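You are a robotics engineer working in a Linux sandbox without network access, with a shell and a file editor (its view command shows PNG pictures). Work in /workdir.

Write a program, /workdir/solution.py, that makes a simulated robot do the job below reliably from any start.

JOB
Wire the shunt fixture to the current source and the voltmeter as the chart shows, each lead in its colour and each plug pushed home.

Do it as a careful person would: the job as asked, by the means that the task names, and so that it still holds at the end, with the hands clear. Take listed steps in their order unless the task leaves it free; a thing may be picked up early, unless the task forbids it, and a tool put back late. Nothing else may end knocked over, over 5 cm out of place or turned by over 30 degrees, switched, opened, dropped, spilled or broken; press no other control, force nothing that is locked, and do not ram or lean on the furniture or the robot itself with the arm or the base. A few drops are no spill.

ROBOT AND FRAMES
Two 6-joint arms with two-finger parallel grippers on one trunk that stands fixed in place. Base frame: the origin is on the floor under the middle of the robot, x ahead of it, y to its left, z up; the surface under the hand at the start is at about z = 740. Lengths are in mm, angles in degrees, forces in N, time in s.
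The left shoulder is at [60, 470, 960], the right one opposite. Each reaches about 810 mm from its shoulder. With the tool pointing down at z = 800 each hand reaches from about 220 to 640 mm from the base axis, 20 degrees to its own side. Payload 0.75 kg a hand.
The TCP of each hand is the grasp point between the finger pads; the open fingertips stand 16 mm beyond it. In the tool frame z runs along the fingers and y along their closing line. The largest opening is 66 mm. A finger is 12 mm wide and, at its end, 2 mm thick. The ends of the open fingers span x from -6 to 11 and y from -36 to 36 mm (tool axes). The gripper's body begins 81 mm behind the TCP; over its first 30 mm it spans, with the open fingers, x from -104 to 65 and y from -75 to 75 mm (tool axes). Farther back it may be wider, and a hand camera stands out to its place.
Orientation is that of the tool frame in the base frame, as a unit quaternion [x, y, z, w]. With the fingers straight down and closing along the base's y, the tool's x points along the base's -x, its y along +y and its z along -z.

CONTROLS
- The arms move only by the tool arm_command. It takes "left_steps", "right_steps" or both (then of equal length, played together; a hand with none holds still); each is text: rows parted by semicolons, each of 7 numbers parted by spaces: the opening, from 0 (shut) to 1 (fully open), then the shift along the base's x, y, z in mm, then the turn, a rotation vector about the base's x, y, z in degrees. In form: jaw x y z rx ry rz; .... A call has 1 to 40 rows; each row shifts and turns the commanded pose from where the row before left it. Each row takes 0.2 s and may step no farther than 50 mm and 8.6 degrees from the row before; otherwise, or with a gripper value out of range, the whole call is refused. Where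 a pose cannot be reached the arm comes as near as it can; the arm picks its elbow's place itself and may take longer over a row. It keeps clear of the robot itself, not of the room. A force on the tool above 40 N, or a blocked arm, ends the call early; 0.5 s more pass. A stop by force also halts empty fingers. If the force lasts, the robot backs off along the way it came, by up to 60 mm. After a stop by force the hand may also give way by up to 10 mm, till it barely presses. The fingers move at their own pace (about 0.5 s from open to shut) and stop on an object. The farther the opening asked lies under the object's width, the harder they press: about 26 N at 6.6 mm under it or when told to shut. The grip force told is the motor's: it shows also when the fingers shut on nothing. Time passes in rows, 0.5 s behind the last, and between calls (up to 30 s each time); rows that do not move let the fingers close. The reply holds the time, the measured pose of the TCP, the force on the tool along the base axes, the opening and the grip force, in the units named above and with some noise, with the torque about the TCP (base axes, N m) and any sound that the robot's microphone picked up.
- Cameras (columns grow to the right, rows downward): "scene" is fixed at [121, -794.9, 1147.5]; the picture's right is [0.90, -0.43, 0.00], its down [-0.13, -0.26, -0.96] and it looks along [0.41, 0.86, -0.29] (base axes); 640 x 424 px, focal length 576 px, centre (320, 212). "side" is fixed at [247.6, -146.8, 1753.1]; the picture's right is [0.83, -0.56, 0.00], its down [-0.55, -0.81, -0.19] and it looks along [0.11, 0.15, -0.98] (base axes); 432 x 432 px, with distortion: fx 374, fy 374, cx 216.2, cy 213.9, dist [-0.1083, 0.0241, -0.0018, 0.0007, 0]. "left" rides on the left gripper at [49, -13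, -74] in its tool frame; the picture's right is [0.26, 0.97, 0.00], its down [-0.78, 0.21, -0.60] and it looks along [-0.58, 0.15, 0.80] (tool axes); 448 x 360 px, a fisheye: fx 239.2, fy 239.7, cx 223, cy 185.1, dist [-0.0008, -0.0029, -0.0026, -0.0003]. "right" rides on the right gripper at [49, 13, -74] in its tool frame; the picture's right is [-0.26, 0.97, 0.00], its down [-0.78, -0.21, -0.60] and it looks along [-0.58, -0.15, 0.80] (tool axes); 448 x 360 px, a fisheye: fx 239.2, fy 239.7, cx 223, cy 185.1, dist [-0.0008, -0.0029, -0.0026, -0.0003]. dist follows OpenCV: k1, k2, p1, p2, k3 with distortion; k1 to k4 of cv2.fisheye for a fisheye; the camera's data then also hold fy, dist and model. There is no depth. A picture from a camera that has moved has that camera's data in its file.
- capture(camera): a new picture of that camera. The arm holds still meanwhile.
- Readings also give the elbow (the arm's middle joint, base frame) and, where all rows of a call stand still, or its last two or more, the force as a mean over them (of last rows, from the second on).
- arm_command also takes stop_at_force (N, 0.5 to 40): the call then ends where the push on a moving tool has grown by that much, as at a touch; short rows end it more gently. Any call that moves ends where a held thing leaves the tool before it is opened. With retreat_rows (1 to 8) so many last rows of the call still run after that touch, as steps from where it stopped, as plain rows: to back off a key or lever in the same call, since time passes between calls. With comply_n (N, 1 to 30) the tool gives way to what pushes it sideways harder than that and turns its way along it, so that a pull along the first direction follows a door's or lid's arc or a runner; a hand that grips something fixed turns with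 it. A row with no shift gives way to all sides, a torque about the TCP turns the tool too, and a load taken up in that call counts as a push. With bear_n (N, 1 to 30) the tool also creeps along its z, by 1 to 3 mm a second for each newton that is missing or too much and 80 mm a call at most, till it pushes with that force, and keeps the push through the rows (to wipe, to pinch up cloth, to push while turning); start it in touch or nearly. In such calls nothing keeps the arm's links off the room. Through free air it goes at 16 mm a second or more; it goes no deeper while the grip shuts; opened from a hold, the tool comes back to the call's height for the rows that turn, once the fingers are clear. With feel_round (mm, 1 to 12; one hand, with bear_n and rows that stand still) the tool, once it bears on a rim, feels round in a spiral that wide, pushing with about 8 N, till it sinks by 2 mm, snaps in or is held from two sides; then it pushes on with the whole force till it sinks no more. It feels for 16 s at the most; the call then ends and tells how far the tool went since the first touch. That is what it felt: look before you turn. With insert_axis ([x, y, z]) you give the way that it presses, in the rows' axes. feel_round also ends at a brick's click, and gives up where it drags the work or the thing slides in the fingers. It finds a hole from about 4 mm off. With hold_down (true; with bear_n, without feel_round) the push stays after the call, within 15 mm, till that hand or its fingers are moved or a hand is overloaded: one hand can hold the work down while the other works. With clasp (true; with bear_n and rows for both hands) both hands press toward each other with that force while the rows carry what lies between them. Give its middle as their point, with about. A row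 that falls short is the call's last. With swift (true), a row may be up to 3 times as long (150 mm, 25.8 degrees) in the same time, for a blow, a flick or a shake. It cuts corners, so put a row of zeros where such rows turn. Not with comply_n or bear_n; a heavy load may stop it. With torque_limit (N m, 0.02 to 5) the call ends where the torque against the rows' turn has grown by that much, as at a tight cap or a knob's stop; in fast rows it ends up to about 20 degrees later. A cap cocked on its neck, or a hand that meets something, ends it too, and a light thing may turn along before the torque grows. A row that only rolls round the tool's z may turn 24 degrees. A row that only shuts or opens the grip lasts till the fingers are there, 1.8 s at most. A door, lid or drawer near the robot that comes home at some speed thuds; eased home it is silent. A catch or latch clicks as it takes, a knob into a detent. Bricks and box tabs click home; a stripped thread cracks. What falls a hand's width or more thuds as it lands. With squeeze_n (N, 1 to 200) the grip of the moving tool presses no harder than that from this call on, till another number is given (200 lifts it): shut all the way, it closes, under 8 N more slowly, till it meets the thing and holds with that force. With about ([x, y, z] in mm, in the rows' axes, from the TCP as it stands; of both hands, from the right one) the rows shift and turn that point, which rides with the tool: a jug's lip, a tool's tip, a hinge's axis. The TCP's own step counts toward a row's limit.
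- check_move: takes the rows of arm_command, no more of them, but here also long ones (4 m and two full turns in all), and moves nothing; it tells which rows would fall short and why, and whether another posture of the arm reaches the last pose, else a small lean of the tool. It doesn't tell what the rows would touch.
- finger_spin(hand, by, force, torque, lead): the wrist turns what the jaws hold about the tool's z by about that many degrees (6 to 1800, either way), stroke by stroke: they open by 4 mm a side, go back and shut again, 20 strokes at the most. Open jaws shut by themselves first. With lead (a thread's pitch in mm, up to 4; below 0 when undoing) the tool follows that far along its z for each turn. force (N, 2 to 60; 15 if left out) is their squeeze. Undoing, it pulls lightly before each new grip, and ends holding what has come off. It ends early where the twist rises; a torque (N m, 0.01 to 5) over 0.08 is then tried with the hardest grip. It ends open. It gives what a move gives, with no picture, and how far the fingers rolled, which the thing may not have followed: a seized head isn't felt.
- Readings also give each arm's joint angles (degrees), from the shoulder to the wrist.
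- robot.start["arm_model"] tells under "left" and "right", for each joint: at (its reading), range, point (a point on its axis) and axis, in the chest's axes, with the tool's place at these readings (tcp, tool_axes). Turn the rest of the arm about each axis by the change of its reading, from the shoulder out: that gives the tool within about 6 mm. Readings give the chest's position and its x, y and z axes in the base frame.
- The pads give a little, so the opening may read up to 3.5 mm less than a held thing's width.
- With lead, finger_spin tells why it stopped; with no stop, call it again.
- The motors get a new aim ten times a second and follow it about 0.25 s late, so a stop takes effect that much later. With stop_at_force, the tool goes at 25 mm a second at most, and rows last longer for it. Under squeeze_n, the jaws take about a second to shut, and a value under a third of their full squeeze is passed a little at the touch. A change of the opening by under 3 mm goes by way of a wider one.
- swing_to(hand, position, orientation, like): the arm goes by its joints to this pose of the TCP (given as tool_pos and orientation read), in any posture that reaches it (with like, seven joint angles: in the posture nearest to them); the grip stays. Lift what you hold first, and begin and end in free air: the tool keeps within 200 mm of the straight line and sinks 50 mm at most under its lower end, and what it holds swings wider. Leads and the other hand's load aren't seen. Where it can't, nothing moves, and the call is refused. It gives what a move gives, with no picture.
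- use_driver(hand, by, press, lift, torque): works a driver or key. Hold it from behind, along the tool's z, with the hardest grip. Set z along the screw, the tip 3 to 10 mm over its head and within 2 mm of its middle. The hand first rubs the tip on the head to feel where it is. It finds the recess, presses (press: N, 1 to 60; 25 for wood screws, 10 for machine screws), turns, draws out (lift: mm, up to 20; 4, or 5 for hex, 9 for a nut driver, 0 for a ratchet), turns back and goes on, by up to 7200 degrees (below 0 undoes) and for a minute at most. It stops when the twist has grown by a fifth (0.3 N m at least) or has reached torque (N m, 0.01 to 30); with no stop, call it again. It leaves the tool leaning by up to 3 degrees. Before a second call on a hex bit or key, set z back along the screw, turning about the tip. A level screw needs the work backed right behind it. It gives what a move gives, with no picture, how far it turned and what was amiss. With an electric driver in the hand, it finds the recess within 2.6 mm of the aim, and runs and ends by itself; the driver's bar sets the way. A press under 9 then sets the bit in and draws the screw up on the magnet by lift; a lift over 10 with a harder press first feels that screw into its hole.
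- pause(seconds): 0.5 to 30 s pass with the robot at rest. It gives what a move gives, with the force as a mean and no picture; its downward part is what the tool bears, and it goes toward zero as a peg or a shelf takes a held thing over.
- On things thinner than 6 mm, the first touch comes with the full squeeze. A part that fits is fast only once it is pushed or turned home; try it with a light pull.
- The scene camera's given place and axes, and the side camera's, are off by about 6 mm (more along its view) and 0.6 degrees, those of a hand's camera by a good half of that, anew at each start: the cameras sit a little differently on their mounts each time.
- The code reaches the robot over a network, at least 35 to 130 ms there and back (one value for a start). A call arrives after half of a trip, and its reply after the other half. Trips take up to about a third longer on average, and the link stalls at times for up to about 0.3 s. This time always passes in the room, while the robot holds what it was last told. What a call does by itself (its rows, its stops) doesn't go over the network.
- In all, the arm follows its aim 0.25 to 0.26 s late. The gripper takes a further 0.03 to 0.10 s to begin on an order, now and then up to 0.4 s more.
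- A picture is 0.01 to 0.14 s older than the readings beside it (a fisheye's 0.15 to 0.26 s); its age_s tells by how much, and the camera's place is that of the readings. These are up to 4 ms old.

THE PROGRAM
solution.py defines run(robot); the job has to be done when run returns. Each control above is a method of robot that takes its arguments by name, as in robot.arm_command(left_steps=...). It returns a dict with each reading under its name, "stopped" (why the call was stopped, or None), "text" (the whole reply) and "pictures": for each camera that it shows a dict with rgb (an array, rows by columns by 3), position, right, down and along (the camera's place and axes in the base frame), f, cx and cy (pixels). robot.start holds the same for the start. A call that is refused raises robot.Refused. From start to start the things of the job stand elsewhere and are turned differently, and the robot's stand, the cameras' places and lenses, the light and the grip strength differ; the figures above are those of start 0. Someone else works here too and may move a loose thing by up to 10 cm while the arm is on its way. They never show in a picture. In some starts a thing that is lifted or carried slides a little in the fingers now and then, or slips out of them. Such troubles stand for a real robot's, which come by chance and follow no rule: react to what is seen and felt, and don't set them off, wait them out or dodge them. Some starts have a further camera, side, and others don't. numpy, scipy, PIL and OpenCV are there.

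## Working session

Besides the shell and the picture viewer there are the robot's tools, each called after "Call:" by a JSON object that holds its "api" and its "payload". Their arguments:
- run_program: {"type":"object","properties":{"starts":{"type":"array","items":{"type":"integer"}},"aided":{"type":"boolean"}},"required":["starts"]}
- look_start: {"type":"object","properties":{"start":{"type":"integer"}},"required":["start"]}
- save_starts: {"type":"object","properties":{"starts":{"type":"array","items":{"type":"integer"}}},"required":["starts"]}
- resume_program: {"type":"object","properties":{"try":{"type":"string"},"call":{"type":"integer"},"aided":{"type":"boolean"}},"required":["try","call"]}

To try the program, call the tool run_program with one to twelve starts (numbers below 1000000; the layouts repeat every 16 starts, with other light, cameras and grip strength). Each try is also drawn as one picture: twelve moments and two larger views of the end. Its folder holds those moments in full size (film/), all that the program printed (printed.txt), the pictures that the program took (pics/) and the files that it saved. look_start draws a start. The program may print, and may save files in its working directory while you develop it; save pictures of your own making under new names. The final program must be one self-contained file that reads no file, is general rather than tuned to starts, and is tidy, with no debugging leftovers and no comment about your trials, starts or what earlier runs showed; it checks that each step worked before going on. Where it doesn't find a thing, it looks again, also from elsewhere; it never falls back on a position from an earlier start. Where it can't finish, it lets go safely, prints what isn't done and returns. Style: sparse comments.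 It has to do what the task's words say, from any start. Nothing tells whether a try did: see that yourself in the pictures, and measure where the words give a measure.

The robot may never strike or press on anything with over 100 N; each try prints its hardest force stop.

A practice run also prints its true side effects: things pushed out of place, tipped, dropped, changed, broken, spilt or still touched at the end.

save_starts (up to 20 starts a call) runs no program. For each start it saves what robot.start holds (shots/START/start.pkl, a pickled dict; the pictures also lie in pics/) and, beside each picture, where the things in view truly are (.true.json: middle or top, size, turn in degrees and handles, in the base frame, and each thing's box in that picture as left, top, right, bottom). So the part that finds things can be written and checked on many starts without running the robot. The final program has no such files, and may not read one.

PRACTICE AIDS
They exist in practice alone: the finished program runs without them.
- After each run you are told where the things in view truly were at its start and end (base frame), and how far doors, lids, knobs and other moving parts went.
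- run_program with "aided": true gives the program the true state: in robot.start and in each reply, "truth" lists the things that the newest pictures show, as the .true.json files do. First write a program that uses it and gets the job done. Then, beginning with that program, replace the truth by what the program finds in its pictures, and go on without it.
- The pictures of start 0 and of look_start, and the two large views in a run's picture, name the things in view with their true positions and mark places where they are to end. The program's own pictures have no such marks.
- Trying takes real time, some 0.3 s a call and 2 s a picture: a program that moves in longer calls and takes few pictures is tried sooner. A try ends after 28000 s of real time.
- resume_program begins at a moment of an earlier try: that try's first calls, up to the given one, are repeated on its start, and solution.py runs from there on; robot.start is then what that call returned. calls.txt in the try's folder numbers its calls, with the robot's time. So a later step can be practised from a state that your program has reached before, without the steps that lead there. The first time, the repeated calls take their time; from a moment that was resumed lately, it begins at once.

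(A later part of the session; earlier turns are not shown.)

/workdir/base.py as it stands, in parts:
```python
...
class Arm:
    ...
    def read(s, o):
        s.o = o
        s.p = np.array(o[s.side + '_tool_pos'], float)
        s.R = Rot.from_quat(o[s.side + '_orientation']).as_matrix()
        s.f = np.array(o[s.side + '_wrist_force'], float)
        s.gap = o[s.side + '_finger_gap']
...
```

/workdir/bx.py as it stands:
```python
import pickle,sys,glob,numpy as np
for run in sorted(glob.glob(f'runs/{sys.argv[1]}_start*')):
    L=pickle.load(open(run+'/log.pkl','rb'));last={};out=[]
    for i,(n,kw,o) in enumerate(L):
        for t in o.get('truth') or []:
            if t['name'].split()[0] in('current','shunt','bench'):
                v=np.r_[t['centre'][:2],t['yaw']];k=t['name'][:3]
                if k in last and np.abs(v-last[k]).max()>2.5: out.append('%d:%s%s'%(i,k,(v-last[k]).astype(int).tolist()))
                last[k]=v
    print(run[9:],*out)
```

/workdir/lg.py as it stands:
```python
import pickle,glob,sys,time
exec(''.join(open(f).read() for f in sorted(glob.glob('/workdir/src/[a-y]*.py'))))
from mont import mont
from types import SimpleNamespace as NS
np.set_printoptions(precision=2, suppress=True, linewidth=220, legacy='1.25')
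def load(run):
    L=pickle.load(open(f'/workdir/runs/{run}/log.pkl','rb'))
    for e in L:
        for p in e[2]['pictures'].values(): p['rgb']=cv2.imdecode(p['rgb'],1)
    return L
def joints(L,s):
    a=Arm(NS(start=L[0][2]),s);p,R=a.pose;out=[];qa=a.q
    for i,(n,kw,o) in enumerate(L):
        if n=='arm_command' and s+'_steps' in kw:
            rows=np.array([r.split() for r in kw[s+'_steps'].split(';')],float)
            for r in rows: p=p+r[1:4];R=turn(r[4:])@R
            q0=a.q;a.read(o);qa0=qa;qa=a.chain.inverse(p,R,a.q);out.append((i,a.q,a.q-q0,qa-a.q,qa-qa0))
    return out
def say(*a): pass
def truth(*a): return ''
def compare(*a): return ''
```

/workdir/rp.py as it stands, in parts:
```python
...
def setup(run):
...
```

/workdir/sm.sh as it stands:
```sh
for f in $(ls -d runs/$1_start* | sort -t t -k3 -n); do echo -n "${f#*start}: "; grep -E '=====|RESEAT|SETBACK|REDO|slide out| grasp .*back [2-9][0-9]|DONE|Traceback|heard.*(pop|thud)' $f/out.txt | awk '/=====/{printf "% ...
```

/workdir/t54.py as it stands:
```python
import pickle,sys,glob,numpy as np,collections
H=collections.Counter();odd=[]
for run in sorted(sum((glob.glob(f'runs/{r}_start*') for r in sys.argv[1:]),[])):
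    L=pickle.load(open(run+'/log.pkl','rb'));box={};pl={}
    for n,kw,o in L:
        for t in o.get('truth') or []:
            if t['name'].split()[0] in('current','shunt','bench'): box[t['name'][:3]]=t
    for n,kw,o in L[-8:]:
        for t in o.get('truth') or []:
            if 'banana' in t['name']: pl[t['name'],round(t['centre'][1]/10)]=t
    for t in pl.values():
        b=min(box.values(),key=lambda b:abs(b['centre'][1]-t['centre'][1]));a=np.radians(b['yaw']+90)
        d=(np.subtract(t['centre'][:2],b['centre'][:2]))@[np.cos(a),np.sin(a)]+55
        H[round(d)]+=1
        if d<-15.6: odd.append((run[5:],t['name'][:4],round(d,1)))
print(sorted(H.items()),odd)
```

```bash
cd /workdir; bash sm.sh 026; python3 bx.py 026 | tail -14; python3 t54.py 026 | tail -14; grep -E 'mount|calibrated|=====|approach|SETBACK|REDO|push|bottom' runs/026_start3042/out.txt | cut -c1-190 | head -120
```

```text
2004: 63:PLUS(rl) [135 RESEAT] 161:A(rr) 212:B(rr) 264:VOLTS(rr) 314:COM(rr) 373:C(rr) 431:D(lr) 518:MINUS(ll) [591 DONE] 
2007: 49:PLUS(rl) 129:A(rr) 178:B(rr) 233:VOLTS(rr) 279:COM(rr) 335:C(rr) 384:D(lr) 468:MINUS(ll) [541 DONE] 
3000: 49:COM(rr) 103:C(rr) 152:PLUS(ll) 203:A(rr) [235 SETBACK] 257:A(ll) [269 SETBACK] 282:A(ll) [296 SETBACK] 343:A(ll) 392:D(lr) 478:MINUS(ll) 525:B(rr) 576:VOLTS(rr) [635 DONE] 
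3003: 47:PLUS(ll) 94:A(ll) 142:B(rr) 190:VOLTS(rr) 235:COM(rr) 293:C(rr) 345:D(lr) 426:MINUS(ll) [492 DONE] 
3013: 48:COM(lr) 125:C(rr) 174:D(lr) 252:MINUS(ll) 298:PLUS(ll) 352:A(rr) 405:B(rr) 458:VOLTS(rr) [527 DONE] 
3021: 50:PLUS(ll) 98:A(ll) 148:COM(rr) 210:C(rr) 262:D(lr) [334 RESEAT] 359:MINUS(ll) 405:B(rr) 462:VOLTS(rr) [527 DONE] 
3028: 61:PLUS(rl) 139:A(rr) 188:B(rr) 240:VOLTS(rr) 289:COM(rr) 349:C(rr) [385 REDO] 417:D(lr) [494 RESEAT] 521:MINUS(ll) [594 DONE] 
3030: 47:COM(rr) 99:C(rr) 148:D(rr) 200:MINUS(ll) 247:PLUS(ll) [263 SETBACK] 275:PLUS(ll) 332:A(ll) 387:B(rr) 440:VOLTS(rr) [499 DONE] 
3036: 47:PLUS(ll) 95:A(ll) 149:C(ll) [tug31] [166 SETBACK] 178:C(ll) [221 RESEAT] 252:COM(rr) [tug21] 331:D(lr) 411:MINUS(ll) 457:B(rr) 513:VOLTS(rr) [576 DONE] 
3042: 48:COM(rr) 102:C(rr) [130 SETBACK] 152:C(rr) 200:PLUS(ll) 256:A(rr) [268 SETBACK] 280:A(rr) [294 SETBACK] 306:A(rr) [tug36] [372 REDO] [386 REDO] [401 REDO] [402 SETBACK] 458:A(ll) 506:D(lr) [581 RESEAT] 609:MINUS(ll) 656:B(rr) [685 SETBACK] 706:VOLTS(rr) [745 RESEAT] [764 RESEAT] 792:B(ll) [853 DONE] 
3044: 59:PLUS(rl) 159:A(rr) [198 RESEAT] 226:B(rr) 280:VOLTS(rr) 328:COM(rr) 390:C(rr) 447:D(lr) 534:MINUS(ll) [607 DONE] 
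3050: 48:PLUS(ll) 95:A(rr) 145:B(rr) 197:VOLTS(rr) 244:COM(rr) 297:C(rr) [313 SETBACK] 326:C(rr) 377:D(lr) 461:MINUS(ll) [533 DONE] 
start2004
start2007
start3000
start3003
start3013
start3021 502:shu[2, 3, 0]
start3028
start3030
start3036
start3042 759:ben[10, -9, 1] 778:ben[10, -10, 1]
start3044
start3050
[(-17, 1), (-15, 13), (-14, 72), (-13, 10)] [('026_start3042', 'yell', np.float64(-17.4))]
5 mount left [ 4.6  -3.13 -6.63] [-0.21 -0.01 -0.06] 0.9852941
9 mount right [-0.49  7.44  0.78] [-0.16  0.13 -0.08] 1.0
39 calibrated [array([-0.3 , -0.12,  0.06,  0.02,  1.18, -1.11]), array([ 3.1 ,  0.66, -0.66, -7.24, -1.67,  4.1 ])] [(array([494.89, 149.95, 740.  ]), 0.5336786985182913), (array([496.41,  
48 ===== COM [400.91  47.44 745.74 -19.3   -1.5 ] right right
78 approach 85 roll 0.0 match 0.90 miss [-86.64   0.47  28.53] mouth [ 0.89  0.45 -0.89] T [-116.3    1.    27.9] yaw 0 tilt 91 box [543.0, -168.0]
80 approach 28 roll 0.0 match 0.87 miss [-31.03  -0.14  -3.14] mouth [ 1.86 -1.17 -1.08] T [-59.1  -1.   -4.1] yaw 0 tilt 91 box [543.0, -168.0]
82 approach 12 roll 0.0 match 0.87 miss [-10.81   0.83  -0.37] mouth [ 0.82 -0.59 -0.68] T [-40.2   1.   -0.1] yaw 0 tilt 91 box [543.0, -168.0]
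84 approach 4 roll 0.0 match 0.87 miss [-5.38  0.02 -1.58] mouth [ 0.87 -0.57 -0.8 ] T [-34.1   0.3  -2.1] yaw 0 tilt 91 box [543.0, -168.0]
85 push 4 1 [ 3.88 -0.52 -0.04] T [-25.1  -0.2  -0.1] yaw 0 tilt 90 box [543.0, -168.0] 
86 push 8 4.5 [ 8.83 -0.6  -0.4 ] T [-20.1   0.1  -0.1] yaw 0 tilt 90 box [543.0, -168.0] 
87 push 12 7.5 [10.87 -0.03 -0.61] T [-18.1   0.2  -0.1] yaw 0 tilt 90 box [543.0, -168.0] 
88 push 14 9.5 [14.9  -0.39 -0.37] T [-14.1   0.4  -0.1] yaw 0 tilt 90 box [543.0, -168.0] snap
89 bottom [15.13 -0.34 -0.53] T [-14.1   0.4  -0.1] yaw 0 tilt 90 box [543.0, -168.0]
102 ===== C [342.12  -4.39 745.53  95.45   3.28] right right
128 approach 85 roll 0.0 match 0.79 miss [-84.96  -0.38  27.91] mouth [0. 0. 0.] T [-113.     0.    25.9] yaw 0 tilt 92 box [553.0, -10.0]
130 SETBACK socket C is not where it was
152 ===== C [417.4  -11.2  745.67  61.32   1.07] right right
174 approach 85 roll 0.0 match 0.00 miss [-84.35  -0.92  28.45] mouth [0. 0. 0.] T [-113.    -1.    26.9] yaw 0 tilt 92 box [553.0, -10.0]
176 approach 28 roll 0.0 match 0.32 miss [-29.43   0.04   0.43] mouth [0. 0. 0.] T [-58.    1.   -0.1] yaw -1 tilt 91 box [553.0, -10.0]
178 approach 12 roll 0.0 match 0.21 miss [-12.75  -1.12  -1.29] mouth [0. 0. 0.] T [-41.    0.   -1.1] yaw -1 tilt 91 box [553.0, -10.0]
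180 approach 4 roll 0.0 match 0.89 miss [-6.48  1.17  0.22] mouth [ 0.93 -0.77 -0.18] T [-34.    1.   -0.1] yaw 0 tilt 91 box [553.0, -10.0]
181 push 4 1 [ 3.51  0.08 -0.16] T [-24.    0.   -0.1] yaw -1 tilt 90 box [553.0, -10.0] 
182 push 8 4.5 [ 8.17 -0.03 -0.42] T [-20.    0.   -0.1] yaw 0 tilt 91 box [553.0, -10.0] 
183 push 12 7.5 [12.87  0.47 -0.64] T [-15.    0.   -0.1] yaw -1 tilt 91 box [553.0, -10.0] snap
184 bottom [13.73  0.29 -0.68] T [-14.    0.   -0.1] yaw -1 tilt 91 box [553.0, -10.0]
200 ===== PLUS [398.7  -66.45 745.65 -10.96  -0.24] left left
229 approach 85 roll 0.0 match 0.95 miss [-83.72   0.27  27.11] mouth [-1.   -0.68  0.71] T [-114.     0.    27.9] yaw 0 tilt 90 box [553.0, 145.0]
231 approach 28 roll 0.0 match 0.96 miss [-29.87   1.67  -3.36] mouth [-0.97 -1.19  0.86] T [-60.    1.   -2.1] yaw -1 tilt 89 box [553.0, 145.0]
233 approach 12 roll 0.0 match 0.95 miss [-12.26   0.11  -1.37] mouth [-0.8  -1.95  0.73] T [-42.    0.   -1.1] yaw 0 tilt 89 box [553.0, 145.0]
235 approach 4 roll 0.0 match 0.94 miss [-3.22 -0.16 -0.71] mouth [-0.86 -2.1   0.89] T [-33.   -1.   -0.1] yaw 0 tilt 89 box [553.0, 145.0]
236 push 4 1 [3.35 0.48 0.32] T [-26.    0.    0.9] yaw 0 tilt 89 box [553.0, 145.0] 
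237 push 8 4.5 [ 9.01  0.5  -0.21] T [-21.    0.    0.9] yaw 0 tilt 88 box [553.0, 145.0] 
238 push 12 7.5 [11.21  0.51 -0.37] T [-18.    0.    0.9] yaw 0 tilt 88 box [553.0, 145.0] 
239 push 14 9.5 [11.61  0.53 -0.37] T [-18.    0.    0.9] yaw 0 tilt 88 box [553.0, 145.0] 
240 push 14 11 [14.3   0.62 -0.13] T [-15.    0.    0.9] yaw 0 tilt 88 box [553.0, 145.0] snap
241 bottom [16.45  0.23  0.01] T [-13.   -1.    0.9] yaw 0 tilt 88 box [553.0, 145.0]
256 ===== A [382.22 -92.15 745.67 -59.63  -2.1 ] right right
268 SETBACK something lies in the way of the fingers
280 ===== A [382.54 -94.25 745.48 -61.06  -2.41] right right
294 SETBACK something lies in the way of the fingers
306 ===== A [384.38 -94.33 745.45 -60.42  -1.74] right right
359 approach 85 roll 16.0 match 0.87 miss [-84.9   -1.08  25.2 ] mouth [-0.19  0.39  0.19] T [-13.   59.   -0.1] yaw 0 tilt 90 box [553.0, -10.0]
361 approach 28 roll 16.0 match 0.00 miss [-28.42   0.22  -1.23] mouth [-0.19  0.39  0.19] T [-57.    2.   -1.1] yaw -1 tilt 90 box [553.0, -10.0]
363 approach 12 roll 16.0 match 0.00 miss [-11.76  -0.32  -1.56] mouth [-0.19  0.39  0.19] T [-40.    1.   -1.1] yaw -1 tilt 90 box [553.0, -10.0]
365 approach 4 roll 16.0 match 0.85 miss [-4.43  3.37  2.15] mouth [-0.59 -2.91 -0.93] T [-33.    1.    0.9] yaw -1 tilt 89 box [553.0, -10.0]
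367 approach 4 roll 16.0 match 0.30 miss [-4.57 -1.52 -3.74] mouth [-0.59 -2.91 -0.93] T [-34.   -3.   -4.1] yaw -1 tilt 88 box [553.0, -10.0]
369 approach 4 roll 16.0 match 0.41 miss [-3.9  -0.08 -1.03] mouth [-0.59 -2.91 -0.93] T [-33.   -2.   -1.1] yaw 0 tilt 89 box [553.0, -10.0]
370 push 4 1 [1.47 3.25 3.45] T [-28.    1.    2.9] yaw 0 tilt 89 box [553.0, -10.0] 
371 push 8 4.5 [2.17 5.21 2.21] T [-27.    3.    1.9] yaw -1 tilt 89 box [553.0, -10.0] 
372 REDO
377 approach 85 roll 16.0 match 0.89 miss [-83.05   0.39  15.73] mouth [-0.94  0.29  0.26] T [-13.   59.   -0.1] yaw 0 tilt 90 box [553.0, -10.0]
379 approach 28 roll 18.0 match 0.79 miss [-30.81   3.     0.67] mouth [ 0.74 -3.27 -2.35] T [-60.    1.   -0.1] yaw -2 tilt 87 box [553.0, -10.0]
381 approach 12 roll 18.0 match 0.00 miss [-12.56   1.42   1.15] mouth [ 0.74 -3.27 -2.35] T [-41.   -1.   -0.1] yaw -1 tilt 88 box [553.0, -10.0]
383 approach 4 roll 18.0 match 0.45 miss [-4.64 -0.94 -0.64] mouth [ 0.74 -3.27 -2.35] T [-33.   -4.   -2.1] yaw -1 tilt 88 box [553.0, -10.0]
384 push 4 1 [ 0.76  2.24 -0.59] T [-28.    0.   -2.1] yaw -1 tilt 88 box [553.0, -10.0] 
385 push 8 4.5 [ 1.15  3.34 -0.94] T [-27.    1.   -2.1] yaw -2 tilt 88 box [553.0, -10.0] 
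386 REDO
391 approach 85 roll 18.0 match 0.87 miss [-83.62  -0.75  16.73] mouth [-0.96  0.28  0.07] T [-13.   59.   -0.1] yaw 0 tilt 90 box [553.0, -10.0]
393 approach 28 roll 18.0 match 0.63 miss [-28.95   0.75   0.22] mouth [-0.96  0.28  0.07] T [-60.    2.    0.9] yaw -3 tilt 86 box [553.0, -10.0]
395 approach 12 roll 18.0 match 0.00 miss [-11.7   -0.33  -0.57] mouth [-0.96  0.28  0.07] T [-42.    1.    0.9] yaw -3 tilt 86 box [553.0, -10.0]
397 approach 4 roll 18.0 match 0.83 miss [-4.11  5.79 -0.17] mouth [-0.77 -3.53 -1.78] T [-35.    3.   -1.1] yaw -3 tilt 86 box [553.0, -10.0]
399 approach 4 roll 18.0 match 0.00 miss [-5.19 -2.   -2.16] mouth [-0.77 -3.53 -1.78] T [-36.   -5.   -2.1] yaw -3 tilt 85 box [553.0, -10.0]
401 approach 4 roll 18.0 match 0.50 miss [-0.71  2.1   5.89] mouth [-0.77 -3.53 -1.78] T [-31.    0.    4.9] yaw -3 tilt 86 box [553.0, -10.0]
401 REDO
402 SETBACK the pin does not enter socket A
458 ===== A [377.    39.88 745.57 -32.24  -2.79] left left
480 approach 85 roll 0.0 match 0.88 miss [-88.09   0.84  26.1 ] mouth [ 3.63 -0.26 -0.41] T [-13.   59.   -0.1] yaw 0 tilt 90 box [553.0, -10.0]
482 approach 28 roll 0.0 match 0.96 miss [-25.51   0.19  -0.75] mouth [-0.06 -1.04  0.43] T [-54.    0.   -0.1] yaw 0 tilt 89 box [553.0, -10.0]
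484 approach 12 roll 0.0 match 0.95 miss [-13.9    0.97  -1.13] mouth [ 0.42 -1.34  0.23] T [-42.    1.   -1.1] yaw 0 tilt 90 box [553.0, -10.0]
486 approach 4 roll 0.0 match 0.95 miss [-4.58 -0.4  -0.16] mouth [ 0.58 -1.42  0.23] T [-32.    0.   -0.1] yaw 0 tilt 90 box [553.0, -10.0]
487 push 4 1 [ 3.85 -0.22  0.01] T [-24.    0.   -0.1] yaw 0 tilt 90 box [553.0, -10.0] 
488 push 8 4.5 [ 7.55 -0.24 -0.03] T [-20.    0.   -0.1] yaw 0 tilt 90 box [553.0, -10.0] 
489 push 12 7.5 [10.07 -0.36 -0.05] T [-18.    0.   -0.1] yaw 0 tilt 90 box [553.0, -10.0] 
490 push 14 9.5 [14.36 -0.5  -0.1 ] T [-14.    0.   -0.1] yaw 0 tilt 90 box [553.0, -10.0] snap
491 bottom [14.46 -0.37 -0.1 ] T [-14.    0.   -0.1] yaw 0 tilt 90 box [553.0, -10.0]
506 ===== D [431.92 171.08 745.88  20.61  -2.44] left right
563 approach 85 roll 0.0 match 0.90 miss [-88.88  -2.85  31.32] mouth [ 3.74  1.68 -1.54] T [-115.     1.    29.9] yaw -1 tilt 90 box [553.0, -10.0]
565 approach 28 roll -4.0 match 0.82 miss [-23.95   5.81  -3.72] mouth [-2.56 -3.41 -0.14] T [-56.    5.   -2.1] yaw 0 tilt 90 box [553.0, -10.0]
567 approach 12 roll -4.0 match 0.89 miss [-10.16  -0.37  -0.82] mouth [-2.13 -3.65 -0.23] T [-42.   -2.   -0.1] yaw 0 tilt 90 box [553.0, -10.0]
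569 approach 4 roll -4.0 match 0.89 miss [-2.82  1.02 -0.59] mouth [-4.06 -4.56 -0.12] T [-37.   -1.    0.9] yaw 0 tilt 90 box [553.0, -10.0]
570 push 4 1 [ 5.8  -1.42  0.7 ] T [-28.   -3.    1.9] yaw -1 tilt 90 box [553.0, -10.0] 
571 push 8 4.5 [ 6.74 -0.06  0.17] T [-27.   -2.    1.9] yaw -1 tilt 90 box [553.0, -10.0] 
572 push 12 7.5 [13.73  1.93 -1.82] T [-21.    0.   -0.1] yaw 0 tilt 90 box [553.0, -10.0] 
573 push 14 9.5 [14.49  2.03 -1.76] T [-20.    0.   -0.1] yaw 0 tilt 90 box [553.0, -10.0] 
574 push 14 11 [14.96  2.05 -1.89] T [-19.    0.   -0.1] yaw 0 tilt 90 box [553.0, -10.0] 
575 push 14 12.5 [18.41  1.02 -1.06] T [-18.    0.3   0.9] yaw -2 tilt 89 box [554.0, -10.0] 
590 push 12 7.5 [11.79  0.51 -0.3 ] T [-19.   -0.7  -0.1] yaw 1 tilt 89 box [554.0, -10.0] 
591 push 14 9.5 [12.07  0.93 -0.22] T [-18.   -0.7  -0.1] yaw 0 tilt 89 box [554.0, -10.0] 
592 push 14 11 [15.35  0.63 -0.46] T [-15.   -0.8  -0.1] yaw 0 tilt 89 box [554.0, -10.0] snap
593 bottom [17.14  0.26 -0.27] T [-13.    0.2  -0.1] yaw 0 tilt 89 box [554.0, -11.0]
609 ===== MINUS [389.4  174.29 746.    64.02  -1.06] left left
631 approach 85 roll 0.0 match 0.93 miss [-87.4   -0.56  26.54] mouth [ 1.23 -0.25  0.05] T [-114.    -2.    25.9] yaw 1 tilt 90 box [553.0, 145.0]
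633 approach 28 roll 0.0 match 0.94 miss [-29.64   2.71  -5.93] mouth [ 0.54 -1.21  0.52] T [-57.    2.   -6.1] yaw 0 tilt 90 box [553.0, 145.0]
635 approach 12 roll 0.0 match 0.92 miss [-9.87 -1.56 -0.46] mouth [ 0.2  -1.2   0.71] T [-38.   -2.   -0.1] yaw 0 tilt 91 box [553.0, 145.0]
637 approach 4 roll 0.0 match 0.92 miss [-4.38  0.24 -0.82] mouth [ 0.26 -1.33  0.78] T [-32.    0.   -1.1] yaw 0 tilt 91 box [553.0, 145.0]
638 push 4 1 [ 2.   -0.2  -0.26] T [-26.   -1.   -0.1] yaw 0 tilt 91 box [553.0, 145.0] 
639 push 8 4.5 [ 7.33 -0.26 -0.32] T [-20.   -1.   -1.1] yaw 0 tilt 91 box [553.0, 145.0] 
640 push 12 7.5 [ 9.5  -0.31 -0.25] T [-18.   -1.   -1.1] yaw 0 tilt 91 box [553.0, 145.0] 
641 push 14 9.5 [13.31 -0.35 -0.09] T [-14.   -1.   -0.1] yaw 0 tilt 91 box [553.0, 145.0] snap
642 bottom [14.36 -0.35 -0.17] T [-14.   -1.   -0.1] yaw 0 tilt 91 box [553.0, 145.0]
656 ===== B [ 385.01 -165.26  745.79  -20.66   -2.08] right right
683 approach 85 roll 6.0 match 0.82 miss [-83.88  -0.18  24.92] mouth [0. 0. 0.] T [-112.7   -0.1   23.9] yaw 1 tilt 91 box [554.0, -11.0]
685 SETBACK socket B is not where it was
706 ===== VOLTS [ 372.16 -208.55  746.07  -55.38   -1.3 ] right right
728 approach 85 roll 0.0 match 0.89 miss [-86.01  -2.17  25.76] mouth [ 1.13  0.56 -0.56] T [-115.2   -0.9   24.9] yaw -1 tilt 92 box [543.0, -168.0]
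730 approach 28 roll 0.0 match 0.87 miss [-32.41  -3.1   -3.98] mouth [ 1.44 -0.5  -0.74] T [-61.   -2.   -4.1] yaw 0 tilt 91 box [543.0, -168.0]
732 approach 12 roll 0.0 match 0.88 miss [-11.73   2.36  -0.53] mouth [ 0.83 -0.65 -0.6 ] T [-41.3   3.   -0.1] yaw 1 tilt 91 box [543.0, -168.0]
734 approach 4 roll 0.0 match 0.85 miss [-4.81 -2.07 -0.3 ] mouth [ 0.74 -0.48 -0.54] T [-34.1  -0.6  -0.1] yaw 1 tilt 91 box [543.0, -168.0]
735 push 4 1 [ 4.08 -1.03 -1.2 ] T [-25.1  -0.1  -0.1] yaw 1 tilt 90 box [543.0, -168.0] 
736 push 8 4.5 [ 8.78 -0.88 -1.33] T [-21.1   0.1  -0.1] yaw 1 tilt 90 box [543.0, -168.0] 
737 push 12 7.5 [11.82  0.25 -1.23] T [-18.8  -0.1  -0.1] yaw 1 tilt 90 box [543.0, -168.0] 
738 push 14 9.5 [13.88  1.51 -0.73] T [-18.5  -1.3  -0.1] yaw 3 tilt 90 box [545.0, -167.0] 
739 push 14 11 [15.38  2.48 -0.28] T [-17.6  -0.2  -0.1] yaw 3 tilt 89 box [545.0, -167.0] 
740 push 14 12.5 [16.54  2.89  0.09] T [-18.2  -1.5   0.9] yaw 4 tilt 88 box [546.0, -167.0] 
754 push 12 7.5 [10.    0.7  -1.56] T [-18.4   0.5  -0.1] yaw 0 tilt 89 box [547.0, -166.0] 
755 push 14 9.5 [11.74  1.84 -1.19] T [-18.2   0.4  -0.1] yaw 1 tilt 89 box [548.0, -166.0] 
756 push 14 11 [13.79  2.9  -0.71] T [-18.9  -0.9   0.9] yaw 2 tilt 88 box [549.0, -166.0] 
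757 push 14 12.5 [14.43  3.52 -0.5 ] T [-18.5  -2.1   0.9] yaw 3 tilt 88 box [549.0, -165.0] 
758 push 14 14 [15.59  3.5  -0.16] T [-18.7  -1.1   0.9] yaw 3 tilt 87 box [550.0, -166.0] 
759 push 14 16 [26.26 -5.5   1.25] T [-17.9  -0.8   1.9] yaw 1 tilt 86 box [560.0, -175.0] 
```

```bash
cd /workdir && awk '$1>=740' runs/026_start3042/out.txt | grep -vE 'carry|held|loose|plan|hover|over|down|cover|approach' | cut -c1-170; cat t54.py; python3 - <<'E'
from rp import *
L,B,out=setup('026_start3042')
for i,e in enumerate(L):
    if i>770:
        for t in e[2].get('truth') or []:
            if t['name']=='bench voltmeter' or (t['name']=='yellow banana plug' and t['centre'][1]<-120 and t['centre'][2]>770 and t['centre'][0]>460): print(i,t['name'][:6],t['centre'],t['yaw'],end='; ')
E
```

```text
740 push 14 12.5 [16.54  2.89  0.09] T [-18.2  -1.5   0.9] yaw 4 tilt 88 box [546.0, -167.0] 
745 sight BENCH VOLTMETER 0.92 0.92 [4.64 3.7  0.  ] -2.7
745 check VOLTS [-3.5  -0.5  -0.04  0.45 -0.27] 0.83 T [-18.3  -0.5  -0.1] yaw 1 tilt 90 box [546.0, -166.0]
745 RESEAT VOLTS
753 grip [-1.37 -0.57 -0.92] 11.2
754 push 12 7.5 [10.    0.7  -1.56] T [-18.4   0.5  -0.1] yaw 0 tilt 89 box [547.0, -166.0] 
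755 push 14 9.5 [11.74  1.84 -1.19] T [-18.2   0.4  -0.1] yaw 1 tilt 89 box [548.0, -166.0] 
756 push 14 11 [13.79  2.9  -0.71] T [-18.9  -0.9   0.9] yaw 2 tilt 88 box [549.0, -166.0] 
757 push 14 12.5 [14.43  3.52 -0.5 ] T [-18.5  -2.1   0.9] yaw 3 tilt 88 box [549.0, -165.0] 
758 push 14 14 [15.59  3.5  -0.16] T [-18.7  -1.1   0.9] yaw 3 tilt 87 box [550.0, -166.0] 
759 push 14 16 [26.26 -5.5   1.25] T [-17.9  -0.8   1.9] yaw 1 tilt 86 box [560.0, -175.0] 
764 sight BENCH VOLTMETER 0.0 0.94 [14.04 -5.91  0.  ] -2.5
764 check VOLTS [-3.14 -0.43  0.    0.6  -0.4 ] 0.79 T [-18.    0.2  -0.1] yaw 0 tilt 90 box [560.0, -175.0]
764 RESEAT VOLTS
772 grip [-0.93 -0.32 -0.7 ] 10.9
773 push 12 7.5 [10.2   0.15 -1.25] T [-18.    0.2  -0.1] yaw 0 tilt 90 box [560.0, -175.0] 
774 push 14 9.5 [12.16  1.63 -0.89] T [-17.7  -0.9  -0.1] yaw 1 tilt 89 box [561.0, -174.0] 
775 push 14 11 [14.44  2.59 -0.72] T [-16.5  -0.9  -0.1] yaw 2 tilt 89 box [562.0, -174.0] 
776 push 14 12.5 [15.6   3.05 -0.21] T [-17.2  -2.1   0.9] yaw 3 tilt 89 box [562.0, -174.0] 
777 push 14 14 [16.37  3.4  -0.01] T [-17.4  -1.1   0.9] yaw 3 tilt 88 box [563.0, -174.0] 
778 push 14 16 [27.25 -5.93  1.18] T [-16.7   0.1   1.9] yaw 1 tilt 88 box [573.0, -184.0] 
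783 sight BENCH VOLTMETER 0.0 0.94 [13.61 -6.82  0.  ] -2.2
783 check VOLTS [-1.7  -0.54 -0.01  0.61 -0.41] 0.85 T [-17.4  -1.1  -0.1] yaw 1 tilt 89 box [573.0, -184.0]
786 sight BENCH VOLTMETER 0.89 0.89 [-1.73  0.97  0.  ] -0.2
788 sight SHUNT FIXTURE 0.91 0.91 [-0.42  0.99  0.  ] 0.5
789 MOVE miss [-0.95 -0.95 12.24]
792 sight CURRENT SOURCE 0.91 0.91 [ 0.16 -0.49  0.  ] -0.1
792 ===== B [410.57  27.25 745.87  33.17  -5.26] left left
795 grasp cost 0.04 yaw 33/33 back 4 roll 0.0 room 11.4 11.4 pitch 0 landing None
803 grip [ 0.16 -2.09  0.98] 11.2
819 push 4 1 [ 4.02 -0.03 -0.2 ] T [-23.7  -0.6  -0.1] yaw 1 tilt 90 box [554.0, -10.0] 
820 push 8 4.5 [ 8.23  0.02 -0.05] T [-19.7  -0.7  -0.1] yaw 1 tilt 90 box [554.0, -10.0] 
821 push 12 7.5 [ 9.97 -0.13 -0.33] T [-18.7  -0.7  -0.1] yaw 1 tilt 90 box [554.0, -10.0] 
822 heard snap
822 push 14 9.5 [14.59 -0.29 -0.32] T [-13.7  -0.8  -0.1] yaw 1 tilt 90 box [554.0, -10.0] snap
823 bottom [14.6  -0.18 -0.21] T [-13.7  -0.8  -0.1] yaw 1 tilt 90 box [554.0, -10.0]
829 sight SHUNT FIXTURE 0.94 0.94 [ 1.1  -1.06  0.  ] -0.6
829 check B [ 0.49 -0.28 -0.07  0.92 -0.19] 0.81 T [-13.7  -0.8  -0.1] yaw 1 tilt 90 box [554.0, -10.0]
834 sight BENCH VOLTMETER 0.95 0.95 [ 1.81 -1.17  0.  ] 0.0
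834 check COM [ 0.45  0.17  0.03 -0.47 -0.06] 0.83 T [-14.2  -0.2  -0.1] yaw 0 tilt 90 box [573.0, -184.0]
838 sight BENCH VOLTMETER 0.94 0.94 [-0.41 -0.28  0.  ] 0.1
838 check VOLTS [-2.   -0.34 -0.01  0.29 -0.15] 0.85 T [-17.4  -1.1  -0.1] yaw 1 tilt 90 box [573.0, -184.0]
841 sight SHUNT FIXTURE 0.89 0.89 [-0.97 -0.44  0.  ] 0.2
841 check D [ 0.47  0.27 -0.15 -0.43 -0.36] 0.77 T [-14.    0.2  -0.1] yaw 0 tilt 90 box [554.0, -10.0]
843 sight SHUNT FIXTURE 0.92 0.92 [0.01 0.08 0.  ] 0.2
843 check C [-0.03 -0.12  0.    0.32 -0.13] 0.8 T [-13.4  -0.8  -0.1] yaw 0 tilt 91 box [554.0, -10.0]
845 sight SHUNT FIXTURE 0.93 0.93 [ 0.28 -0.27  0.  ] -0.3
845 check B [ 0.43 -0.44 -0.08  1.05 -0.41] 0.83 T [-13.7  -0.8  -0.1] yaw 1 tilt 90 box [554.0, -10.0]
847 sight SHUNT FIXTURE 0.93 0.93 [-0.23 -0.09  0.  ] -0.4
847 check A [-0.01 -0.12 -0.04  0.49 -0.18] 0.83 T [-14.   -0.8  -0.1] yaw 0 tilt 90 box [554.0, -10.0]
848 MOVE miss [ 3.34  2.46 15.34]
851 sight CURRENT SOURCE 0.94 0.94 [-0.41 -1.87  0.  ] -0.0
851 check PLUS [0.89 0.23 0.12 0.43 0.48] 0.81 T [-13.   -1.   -0.1] yaw 1 tilt 90 box [553.0, 145.0]
853 sight CURRENT SOURCE 0.94 0.94 [ 0.4  -0.18  0.  ] -0.0
853 check MINUS [ 0.34 -0.16  0.01  0.75  0.01] 0.69 T [-14.   -1.   -0.1] yaw 1 tilt 90 box [553.0, 145.0]
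853 DONE
856 real 2360.1710164546967 cpu 137.82377391400001 pictures 156
import pickle,sys,glob,numpy as np,collections
H=collections.Counter();odd=[]
for run in sorted(sum((glob.glob(f'runs/{r}_start*') for r in sys.argv[1:]),[])):
    L=pickle.load(open(run+'/log.pkl','rb'));box={};pl={}
    for n,kw,o in L:
        for t in o.get('truth') or []:
            if t['name'].split()[0] in('current','shunt','bench'): box[t['name'][:3]]=t
    for n,kw,o in L[-8:]:
        for t in o.get('truth') or []:
            if 'banana' in t['name']: pl[t['name'],round(t['centre'][1]/10)]=t
    for t in pl.values():
        b=min(box.values(),key=lambda b:abs(b['centre'][1]-t['centre'][1]));a=np.radians(b['yaw']+90)
        d=(np.subtract(t['centre'][:2],b['centre'][:2]))@[np.cos(a),np.sin(a)]+55
        H[round(d)]+=1
        if d<-15.6: odd.append((run[5:],t['name'][:4],round(d,1)))
print(sorted(H.items()),odd)
771 yellow [493.0, -127.0, 776.0] -98.0; 771 bench  [560.0, -175.0, 787.0] -98.0; 772 yellow [493.0, -127.0, 776.0] -98.0; 772 bench  [560.0, -175.0, 787.0] -98.0; 773 yellow [493.0, -127.0, 776.0] -98.0; 773 bench  [560.0, -175.0, 787.0] -98.0; 774 yellow [495.0, -126.0, 776.0] -98.0; 774 bench  [561.0, -174.0, 787.0] -99.0; 775 yellow [498.0, -125.0, 776.0] -98.0; 775 bench  [562.0, -174.0, 787.0] -100.0; 776 yellow [498.0, -125.0, 777.0] -98.0; 776 bench  [562.0, -174.0, 787.0] -101.0; 777 yellow [499.0, -124.0, 777.0] -98.0; 777 bench  [563.0, -174.0, 788.0] -101.0; 778 yellow [509.0, -134.0, 778.0] -99.0; 778 bench  [573.0, -184.0, 788.0] -100.0; 779 yellow [509.0, -134.0, 777.0] -99.0; 779 bench  [573.0, -184.0, 787.0] -101.0; 780 yellow [509.0, -134.0, 776.0] -100.0; 780 bench  [573.0, -184.0, 787.0] -101.0; 781 yellow [509.0, -134.0, 776.0] -100.0; 781 bench  [573.0, -184.0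, 787.0] -101.0; 782 yellow [509.0, -134.0, 776.0] -100.0; 782 bench  [573.0, -184.0, 787.0] -101.0; 783 yellow [509.0, -134.0, 776.0] -100.0; 783 bench  [573.0, -184.0, 787.0] -101.0; 784 yellow [509.0, -134.0, 776.0] -100.0; 784 bench  [573.0, -184.0, 787.0] -101.0; 785 yellow [509.0, -134.0, 776.0] -100.0; 786 yellow [509.0, -134.0, 776.0] -100.0; 787 yellow [509.0, -134.0, 776.0] -100.0; 788 yellow [509.0, -134.0, 776.0] -100.0; 789 yellow [509.0, -134.0, 776.0] -100.0; 790 yellow [509.0, -134.0, 776.0] -100.0; 791 yellow [509.0, -134.0, 776.0] -100.0; 792 yellow [509.0, -134.0, 776.0] -100.0; 793 yellow [509.0, -134.0, 776.0] -100.0; 793 bench  [573.0, -184.0, 787.0] -101.0; 794 yellow [509.0, -134.0, 776.0] -100.0; 794 bench  [573.0, -184.0, 787.0] -101.0; 795 yellow [509.0, -134.0, 776.0] -100.0; 795 bench  [573.0, -184.0, 787.0] -101.0; 796 yellow [509.0, -134.0, 776.0] -100.0; 796 bench  [573.0, -184.0, 787.0] -101.0; 797 yellow [509.0, -134.0, 776.0] -100.0; 797 bench  [573.0, -184.0, 787.0] -101.0; 798 yellow [509.0, -134.0, 776.0] -100.0; 798 bench  [573.0, -184.0, 787.0] -101.0; 799 yellow [509.0, -134.0, 776.0] -100.0; 799 bench  [573.0, -184.0, 787.0] -101.0; 800 yellow [509.0, -134.0, 776.0] -100.0; 800 bench  [573.0, -184.0, 787.0] -101.0; 801 yellow [509.0, -134.0, 776.0] -100.0; 801 bench  [573.0, -184.0, 787.0] -101.0; 802 yellow [509.0, -134.0, 776.0] -100.0; 802 bench  [573.0, -184.0, 787.0] -101.0; 803 yellow [509.0, -134.0, 776.0] -100.0; 803 bench  [573.0, -184.0, 787.0] -101.0; 804 yellow [509.0, -134.0, 776.0] -100.0; 804 bench  [573.0, -184.0, 787.0] -101.0; 805 yellow [509.0, -134.0, 776.0] -100.0; 805 bench  [573.0, -184.0, 787.0] -101.0; 806 yellow [509.0, -134.0, 776.0] -100.0; 806 bench  [573.0, -184.0, 787.0] -101.0; 807 yellow [509.0, -134.0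, 776.0] -100.0; 807 bench  [573.0, -184.0, 787.0] -101.0; 808 yellow [509.0, -134.0, 776.0] -100.0; 808 bench  [573.0, -184.0, 787.0] -101.0; 809 yellow [509.0, -134.0, 776.0] -100.0; 809 bench  [573.0, -184.0, 787.0] -101.0; 810 yellow [509.0, -134.0, 776.0] -100.0; 810 bench  [573.0, -184.0, 787.0] -101.0; 811 yellow [509.0, -134.0, 776.0] -100.0; 811 bench  [573.0, -184.0, 787.0] -101.0; 812 yellow [509.0, -134.0, 776.0] -100.0; 812 bench  [573.0, -184.0, 787.0] -101.0; 813 yellow [509.0, -134.0, 776.0] -100.0; 813 bench  [573.0, -184.0, 787.0] -101.0; 814 yellow [509.0, -134.0, 776.0] -100.0; 814 bench  [573.0, -184.0, 787.0] -101.0; 815 yellow [509.0, -134.0, 776.0] -100.0; 815 bench  [573.0, -184.0, 787.0] -101.0; 816 yellow [509.0, -134.0, 776.0] -100.0; 816 bench  [573.0, -184.0, 787.0] -101.0; 817 yellow [509.0, -134.0, 776.0] -100.0; 817 bench  [573.0, -184.0, 787.0] -101.0; 818 yellow [509.0, -134.0, 776.0] -100.0; 818 bench  [573.0, -184.0, 787.0] -101.0; 819 yellow [509.0, -134.0, 776.0] -100.0; 819 bench  [573.0, -184.0, 787.0] -101.0; 820 yellow [509.0, -134.0, 776.0] -100.0; 820 bench  [573.0, -184.0, 787.0] -101.0; 821 yellow [509.0, -134.0, 776.0] -100.0; 821 bench  [573.0, -184.0, 787.0] -101.0; 822 yellow [509.0, -134.0, 776.0] -100.0; 822 bench  [573.0, -184.0, 787.0] -101.0; 823 yellow [509.0, -134.0, 776.0] -100.0; 823 bench  [573.0, -184.0, 787.0] -101.0; 824 yellow [509.0, -134.0, 776.0] -100.0; 824 bench  [573.0, -184.0, 787.0] -101.0; 825 yellow [509.0, -134.0, 776.0] -100.0; 825 bench  [573.0, -184.0, 787.0] -101.0; 826 yellow [509.0, -134.0, 776.0] -100.0; 826 bench  [573.0, -184.0, 787.0] -101.0; 827 yellow [509.0, -134.0, 776.0] -100.0; 827 bench  [573.0, -184.0, 787.0] -101.0; 828 yellow [509.0, -134.0, 776.0] -100.0; 828 bench  [573.0, -184.0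, 787.0] -101.0; 829 yellow [509.0, -134.0, 776.0] -100.0; 829 bench  [573.0, -184.0, 787.0] -101.0; 830 yellow [509.0, -134.0, 776.0] -100.0; 831 yellow [509.0, -134.0, 776.0] -100.0; 832 yellow [509.0, -134.0, 776.0] -100.0; 832 bench  [573.0, -184.0, 787.0] -101.0; 833 yellow [509.0, -134.0, 776.0] -100.0; 833 bench  [573.0, -184.0, 787.0] -101.0; 834 yellow [509.0, -134.0, 776.0] -100.0; 834 bench  [573.0, -184.0, 787.0] -101.0; 835 yellow [509.0, -134.0, 776.0] -100.0; 835 bench  [573.0, -184.0, 787.0] -101.0; 836 yellow [509.0, -134.0, 776.0] -100.0; 836 bench  [573.0, -184.0, 787.0] -101.0; 837 yellow [509.0, -134.0, 776.0] -100.0; 837 bench  [573.0, -184.0, 787.0] -101.0; 838 yellow [509.0, -134.0, 776.0] -100.0; 838 bench  [573.0, -184.0, 787.0] -101.0; 839 yellow [509.0, -134.0, 776.0] -100.0; 839 bench  [573.0, -184.0, 787.0] -101.0; 840 yellow [509.0, -134.0, 776.0] -100.0; 840 bench  [573.0, -184.0, 787.0] -101.0; 841 yellow [509.0, -134.0, 776.0] -100.0; 841 bench  [573.0, -184.0, 787.0] -101.0; 842 yellow [509.0, -134.0, 776.0] -100.0; 842 bench  [573.0, -184.0, 787.0] -101.0; 843 yellow [509.0, -134.0, 776.0] -100.0; 843 bench  [573.0, -184.0, 787.0] -101.0; 844 yellow [509.0, -134.0, 776.0] -100.0; 845 yellow [509.0, -134.0, 776.0] -100.0; 846 yellow [509.0, -134.0, 776.0] -100.0; 847 yellow [509.0, -134.0, 776.0] -100.0; 848 yellow [509.0, -134.0, 776.0] -100.0; 849 yellow [509.0, -134.0, 776.0] -100.0; 850 yellow [509.0, -134.0, 776.0] -100.0; 851 yellow [509.0, -134.0, 776.0] -100.0; 852 yellow [509.0, -134.0, 776.0] -100.0; 853 yellow [509.0, -134.0, 776.0] -100.0; 854 yellow [509.0, -134.0, 776.0] -100.0; 855 yellow [509.0, -134.0, 776.0] -100.0; 856 yellow [509.0, -134.0, 776.0] -100.0; 
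```

```bash
cd /workdir && cat > t65.py <<'E'
import glob,re,collections,numpy as np
S=collections.defaultdict(list);bad=[]
for f in sorted(glob.glob('runs/0??_start*/out.txt')):
    run=f.split('/')[1]
    if int(run[:3])<16: continue
    n=int(run.split('start')[1]);L=open(f).read().splitlines();seq=[];kind='';
    def flush():
        global seq
        if seq and seq[-1][0]>5:
            S[name,side,kind].append((seq[-1][0] if seq[-1][1] else -seq[-1][0],n%16))
            if not seq[-1][1] or kind or seq[-1][0]>12: bad.append('%s L%d %s %s %s %s'%(run,n%16,name,side,kind,seq[-1][2]))
        seq=[]
    for l in L:
        if m:=re.match(r'(\d+) ===== (\w+).* (\w+)$',l): flush();name=m[2];side=m[3][0];kind=''
        if m:=re.match(r'(\d+) RESEAT (\w+)',l): flush();name=m[2];kind='re'
        if 'REDO' in l: flush()
        if m:=re.match(r'(\d+) push (\S+) (\S+) .*T (.*) box',l): seq.append((float(m[3]),'snap' in l,m[1]+' F'+m[3]+' '+m[4]+(' SNAP' if 'snap' in l else '')))
    flush()
for k in sorted(S):
    if not k[2]: print(k,sorted(collections.Counter(x[0] for x in S[k]).items()))
print('\n'.join(bad))
for k in (('VOLTS','r',''),('COM','r',''),('PLUS','l','')):
    d=collections.defaultdict(list)
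    for f,l in S[k]: d[l].append(f)
    print(k,sorted(d.items()))
E
python3 t65.py
```

```text
('A', 'l', '') [(7.5, 3), (9.5, 23), (11.0, 1)]
('A', 'r', '') [(-12.5, 3), (7.5, 1), (9.5, 16), (11.0, 9), (12.5, 4)]
('B', 'l', '') [(9.5, 1)]
('B', 'r', '') [(9.5, 37), (11.0, 20), (12.5, 2)]
('C', 'l', '') [(-12.5, 1), (9.5, 6), (11.0, 1)]
('C', 'r', '') [(-9.5, 1), (7.5, 4), (9.5, 39), (11.0, 7), (12.5, 2)]
('COM', 'r', '') [(-12.5, 3), (7.5, 3), (9.5, 51), (11.0, 3)]
('D', 'r', '') [(-12.5, 5), (9.5, 29), (11.0, 21), (12.5, 5)]
('MINUS', 'l', '') [(9.5, 50), (11.0, 8), (12.5, 2)]
('PLUS', 'l', '') [(-12.5, 2), (9.5, 53), (11.0, 6)]
('VOLTS', 'r', '') [(-12.5, 2), (7.5, 2), (9.5, 50), (11.0, 5), (12.5, 2)]
016_start0 L0 A r  388 F12.5 [-16.    0.8  -1.1] yaw 0 tilt 93
016_start0 L0 A r re 409 F9.5 [-14.    0.8  -0.1] yaw 0 tilt 91 SNAP
016_start25 L9 A r  426 F12.5 [-14.    1.   -0.1] yaw -1 tilt 89 SNAP
016_start26 L10 PLUS l  82 F12.5 [-18.4  -0.5  -2.1] yaw 0 tilt 94
016_start26 L10 PLUS l re 98 F11 [-15.4  -0.6  -0.1] yaw 0 tilt 91 SNAP
016_start3 L3 D r  500 F12.5 [-17.    1.    0.9] yaw -2 tilt 88
016_start8 L8 VOLTS r  626 F12.5 [-17.1  -1.3  -1.1] yaw 2 tilt 92
016_start8 L8 VOLTS r re 646 F16 [-16.3  -0.1   1.9] yaw 1 tilt 85
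016_start8 L8 VOLTS r re 661 F7.5 [-15.5   1.1  -0.1] yaw -1 tilt 90
017_start3 L3 VOLTS r  228 F12.5 [-14.    0.   -0.1] yaw 0 tilt 89 SNAP
017_start3 L3 D r  415 F12.5 [-18.    1.    0.9] yaw -2 tilt 87
017_start3 L3 D r re 431 F9.5 [-14.    0.   -0.1] yaw -1 tilt 89 SNAP
017_start36 L4 D r  473 F12.5 [-16.    0.2   0.9] yaw -1 tilt 88 SNAP
017_start37 L5 COM r  85 F12.5 [-19.    1.   -3.1] yaw 0 tilt 96
017_start37 L5 COM r re 102 F11 [-15.    1.   -0.1] yaw 0 tilt 90 SNAP
017_start37 L5 MINUS l  383 F12.5 [-15.1  -0.6  -1.1] yaw 0 tilt 93 SNAP
018_start52 L4 A r  175 F12.5 [-15.   -0.2   0.9] yaw 2 tilt 88 SNAP
018_start52 L4 COM r  336 F12.5 [-19.   -0.3  -3.1] yaw 0 tilt 97
018_start52 L4 COM r re 352 F11 [-14.   -0.2  -0.1] yaw 0 tilt 89 SNAP
018_start58 L10 D r  407 F12.5 [-15.    0.   -0.1] yaw 0 tilt 91 SNAP
018_start73 L9 MINUS l  258 F12.5 [-14.    0.   -1.1] yaw 0 tilt 92 SNAP
020_start35 L3 B r  183 F12.5 [-14.    0.    0.9] yaw 0 tilt 88 SNAP
020_start46 L14 COM r  326 F12.5 [-17.4   0.4  -3.1] yaw 1 tilt 96
020_start46 L14 COM r re 342 F9.5 [-14.5   0.7  -0.1] yaw -1 tilt 90 SNAP
020_start68 L4 A r  169 F12.5 [-17.   -1.2   0.9] yaw 1 tilt 87
020_start68 L4 A r re 186 F11 [-14.   -0.2  -0.1] yaw 0 tilt 90 SNAP
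020_start87 L7 B r  220 F12.5 [-14.    1.    0.9] yaw -1 tilt 88 SNAP
026_start2004 L4 PLUS l  129 F12.5 [-19.    0.8  -2.1] yaw -1 tilt 95
026_start2004 L4 PLUS l re 146 F11 [-14.1   0.6  -1.1] yaw 0 tilt 92 SNAP
026_start2004 L4 A r  195 F12.5 [-15.   -1.2   0.9] yaw 2 tilt 87 SNAP
026_start2007 L7 D r  451 F12.5 [-14.    0.   -1.1] yaw 0 tilt 92 SNAP
026_start3003 L11 D r  411 F12.5 [-15.    1.2  -0.1] yaw -1 tilt 89 SNAP
026_start3021 L13 D r  328 F12.5 [-17.    0.2   0.9] yaw 0 tilt 87
026_start3021 L13 D r re 344 F9.5 [-16.    0.2  -0.1] yaw 0 tilt 89 SNAP
026_start3021 L13 VOLTS r  497 F12.5 [-14.7   0.8   0.9] yaw 0 tilt 88 SNAP
026_start3028 L4 C r  384 F9.5 [-20.    1.   -4.1] yaw 16 tilt 100
026_start3028 L4 C r  402 F12.5 [-14.    1.   -1.1] yaw 3 tilt 92 SNAP
026_start3028 L4 D r  489 F12.5 [-17.    1.2   0.9] yaw -2 tilt 88
026_start3028 L4 D r re 505 F11 [-14.    0.2  -0.1] yaw 0 tilt 89 SNAP
026_start3036 L12 C l  215 F12.5 [-19.   -2.   -4.1] yaw -1 tilt 98
026_start3036 L12 C l re 236 F9.5 [-14.    0.   -1.1] yaw -1 tilt 92 SNAP
026_start3042 L2 D r  575 F12.5 [-18.    0.3   0.9] yaw -2 tilt 89
026_start3042 L2 D r re 592 F11 [-15.   -0.8  -0.1] yaw 0 tilt 89 SNAP
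026_start3042 L2 VOLTS r  740 F12.5 [-18.2  -1.5   0.9] yaw 4 tilt 88
026_start3042 L2 VOLTS r re 759 F16 [-17.9  -0.8   1.9] yaw 1 tilt 86
026_start3042 L2 VOLTS r re 778 F16 [-16.7   0.1   1.9] yaw 1 tilt 88
026_start3044 L4 A r  192 F12.5 [-18.   -1.3   1.9] yaw 1 tilt 86
026_start3044 L4 A r re 209 F11 [-14.   -0.2  -0.1] yaw -1 tilt 90 SNAP
026_start3050 L10 A r  128 F12.5 [-14.    0.   -0.1] yaw 0 tilt 89 SNAP
026_start3050 L10 C r  360 F12.5 [-14.    0.   -0.1] yaw 0 tilt 89 SNAP
026_start3050 L10 D r  444 F12.5 [-15.    0.   -0.1] yaw 0 tilt 89 SNAP
('VOLTS', 'r', '') [(0, [9.5, 9.5, 9.5]), (1, [9.5, 11.0]), (2, [9.5, 11.0, -12.5]), (3, [11.0, 12.5, 11.0]), (4, [9.5, 9.5, 9.5, 9.5, 9.5, 9.5, 9.5]), (5, [9.5, 9.5, 9.5, 9.5]), (6, [9.5, 9.5, 9.5, 9.5, 9.5, 9.5]), (7, [9.5, 11.0, 9.5, 9.5, 9.5, 9.5, 9.5]), (8, [-12.5, 9.5, 9.5, 9.5]), (9, [7.5, 9.5, 9.5, 9.5, 9.5]), (10, [9.5, 9.5, 9.5, 9.5]), (11, [9.5, 9.5, 7.5]), (12, [9.5, 9.5, 9.5]), (13, [9.5, 9.5, 12.5]), (14, [9.5, 9.5]), (15, [9.5, 9.5])]
('COM', 'r', '') [(0, [9.5, 9.5, 9.5]), (1, [9.5, 9.5]), (2, [9.5, 9.5, 9.5]), (3, [9.5, 9.5, 11.0]), (4, [7.5, 9.5, -12.5, 9.5, 9.5, 9.5, 9.5]), (5, [9.5, -12.5, 9.5, 9.5]), (6, [11.0, 9.5, 9.5, 9.5, 9.5, 9.5]), (7, [11.0, 9.5, 9.5, 9.5, 9.5, 9.5]), (8, [7.5, 9.5, 9.5, 9.5]), (9, [9.5, 9.5, 9.5, 9.5, 9.5]), (10, [9.5, 9.5, 9.5, 9.5]), (11, [9.5, 9.5, 9.5]), (12, [9.5, 7.5, 9.5]), (13, [9.5, 9.5, 9.5]), (14, [9.5, -12.5]), (15, [9.5, 9.5])]
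('PLUS', 'l', '') [(0, [9.5, 9.5, 9.5]), (1, [9.5, 9.5]), (2, [9.5, 9.5, 11.0]), (3, [9.5, 9.5, 9.5]), (4, [9.5, 9.5, 9.5, 9.5, -12.5, 9.5, 11.0]), (5, [9.5, 9.5, 9.5, 9.5]), (6, [9.5, 9.5, 9.5, 9.5, 11.0, 9.5]), (7, [9.5, 9.5, 9.5, 9.5, 9.5, 9.5, 9.5]), (8, [9.5, 9.5, 9.5, 9.5]), (9, [9.5, 9.5, 9.5, 9.5, 9.5]), (10, [-12.5, 9.5, 9.5, 9.5]), (11, [9.5, 9.5, 9.5]), (12, [9.5, 11.0, 9.5]), (13, [9.5, 9.5, 11.0]), (14, [9.5, 9.5]), (15, [9.5, 11.0])]
```

```bash
cd /workdir && cat > t66.py <<'E'
import glob,re,collections,numpy as np
np.set_printoptions(precision=2,suppress=True,linewidth=200)
S=collections.defaultdict(list)
for f in sorted(glob.glob('runs/0??_start*/out.txt')):
    run=f.split('/')[1]
    if int(run[:3])<16: continue
    for l in open(f).read().splitlines():
        if m:=re.match(r'(\d+) ===== (\w+).* (\w+)$',l): name=m[2];side=m[3][0]
        if 'RESEAT' in l: name=None
        if name and (m:=re.match(r'(\d+) push (\S+) (\S+) \[(.*?)\] T \[(.*?)\] yaw (\S+) tilt (\S+) box \[(.*?)\]',l)):
            v=np.r_[np.array(m[4].split(),float),np.array(m[5].split(),float),float(m[6]),float(m[7])-90,np.array(m[8].split(','),float)]
            if m[2]=='8': v0=v.copy()
            if m[2]=='4': continue
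            v[1:3]-=v0[1:3];v[-2:]-=v0[-2:]
            S[name,side,float(m[3]),'snap' in l].append(v)
for k in sorted(S):
    v=np.array(S[k])
    if len(v)>3 and k[0] in('VOLTS','COM','D','A','PLUS'): print(k,len(v),v.mean(0),'sd',v.std(0)[[1,2,6,7]])
E
python3 t66.py
```

```text
Traceback (most recent call last):
  File "/workdir/t66.py", line 10, in <module>
    if name and (m:=re.match(r'(\d+) push (\S+) (\S+) \[(.*?)\] T \[(.*?)\] yaw (\S+) tilt (\S+) box \[(.*?)\]',l)):
       ^^^^
NameError: name 'name' is not defined
```

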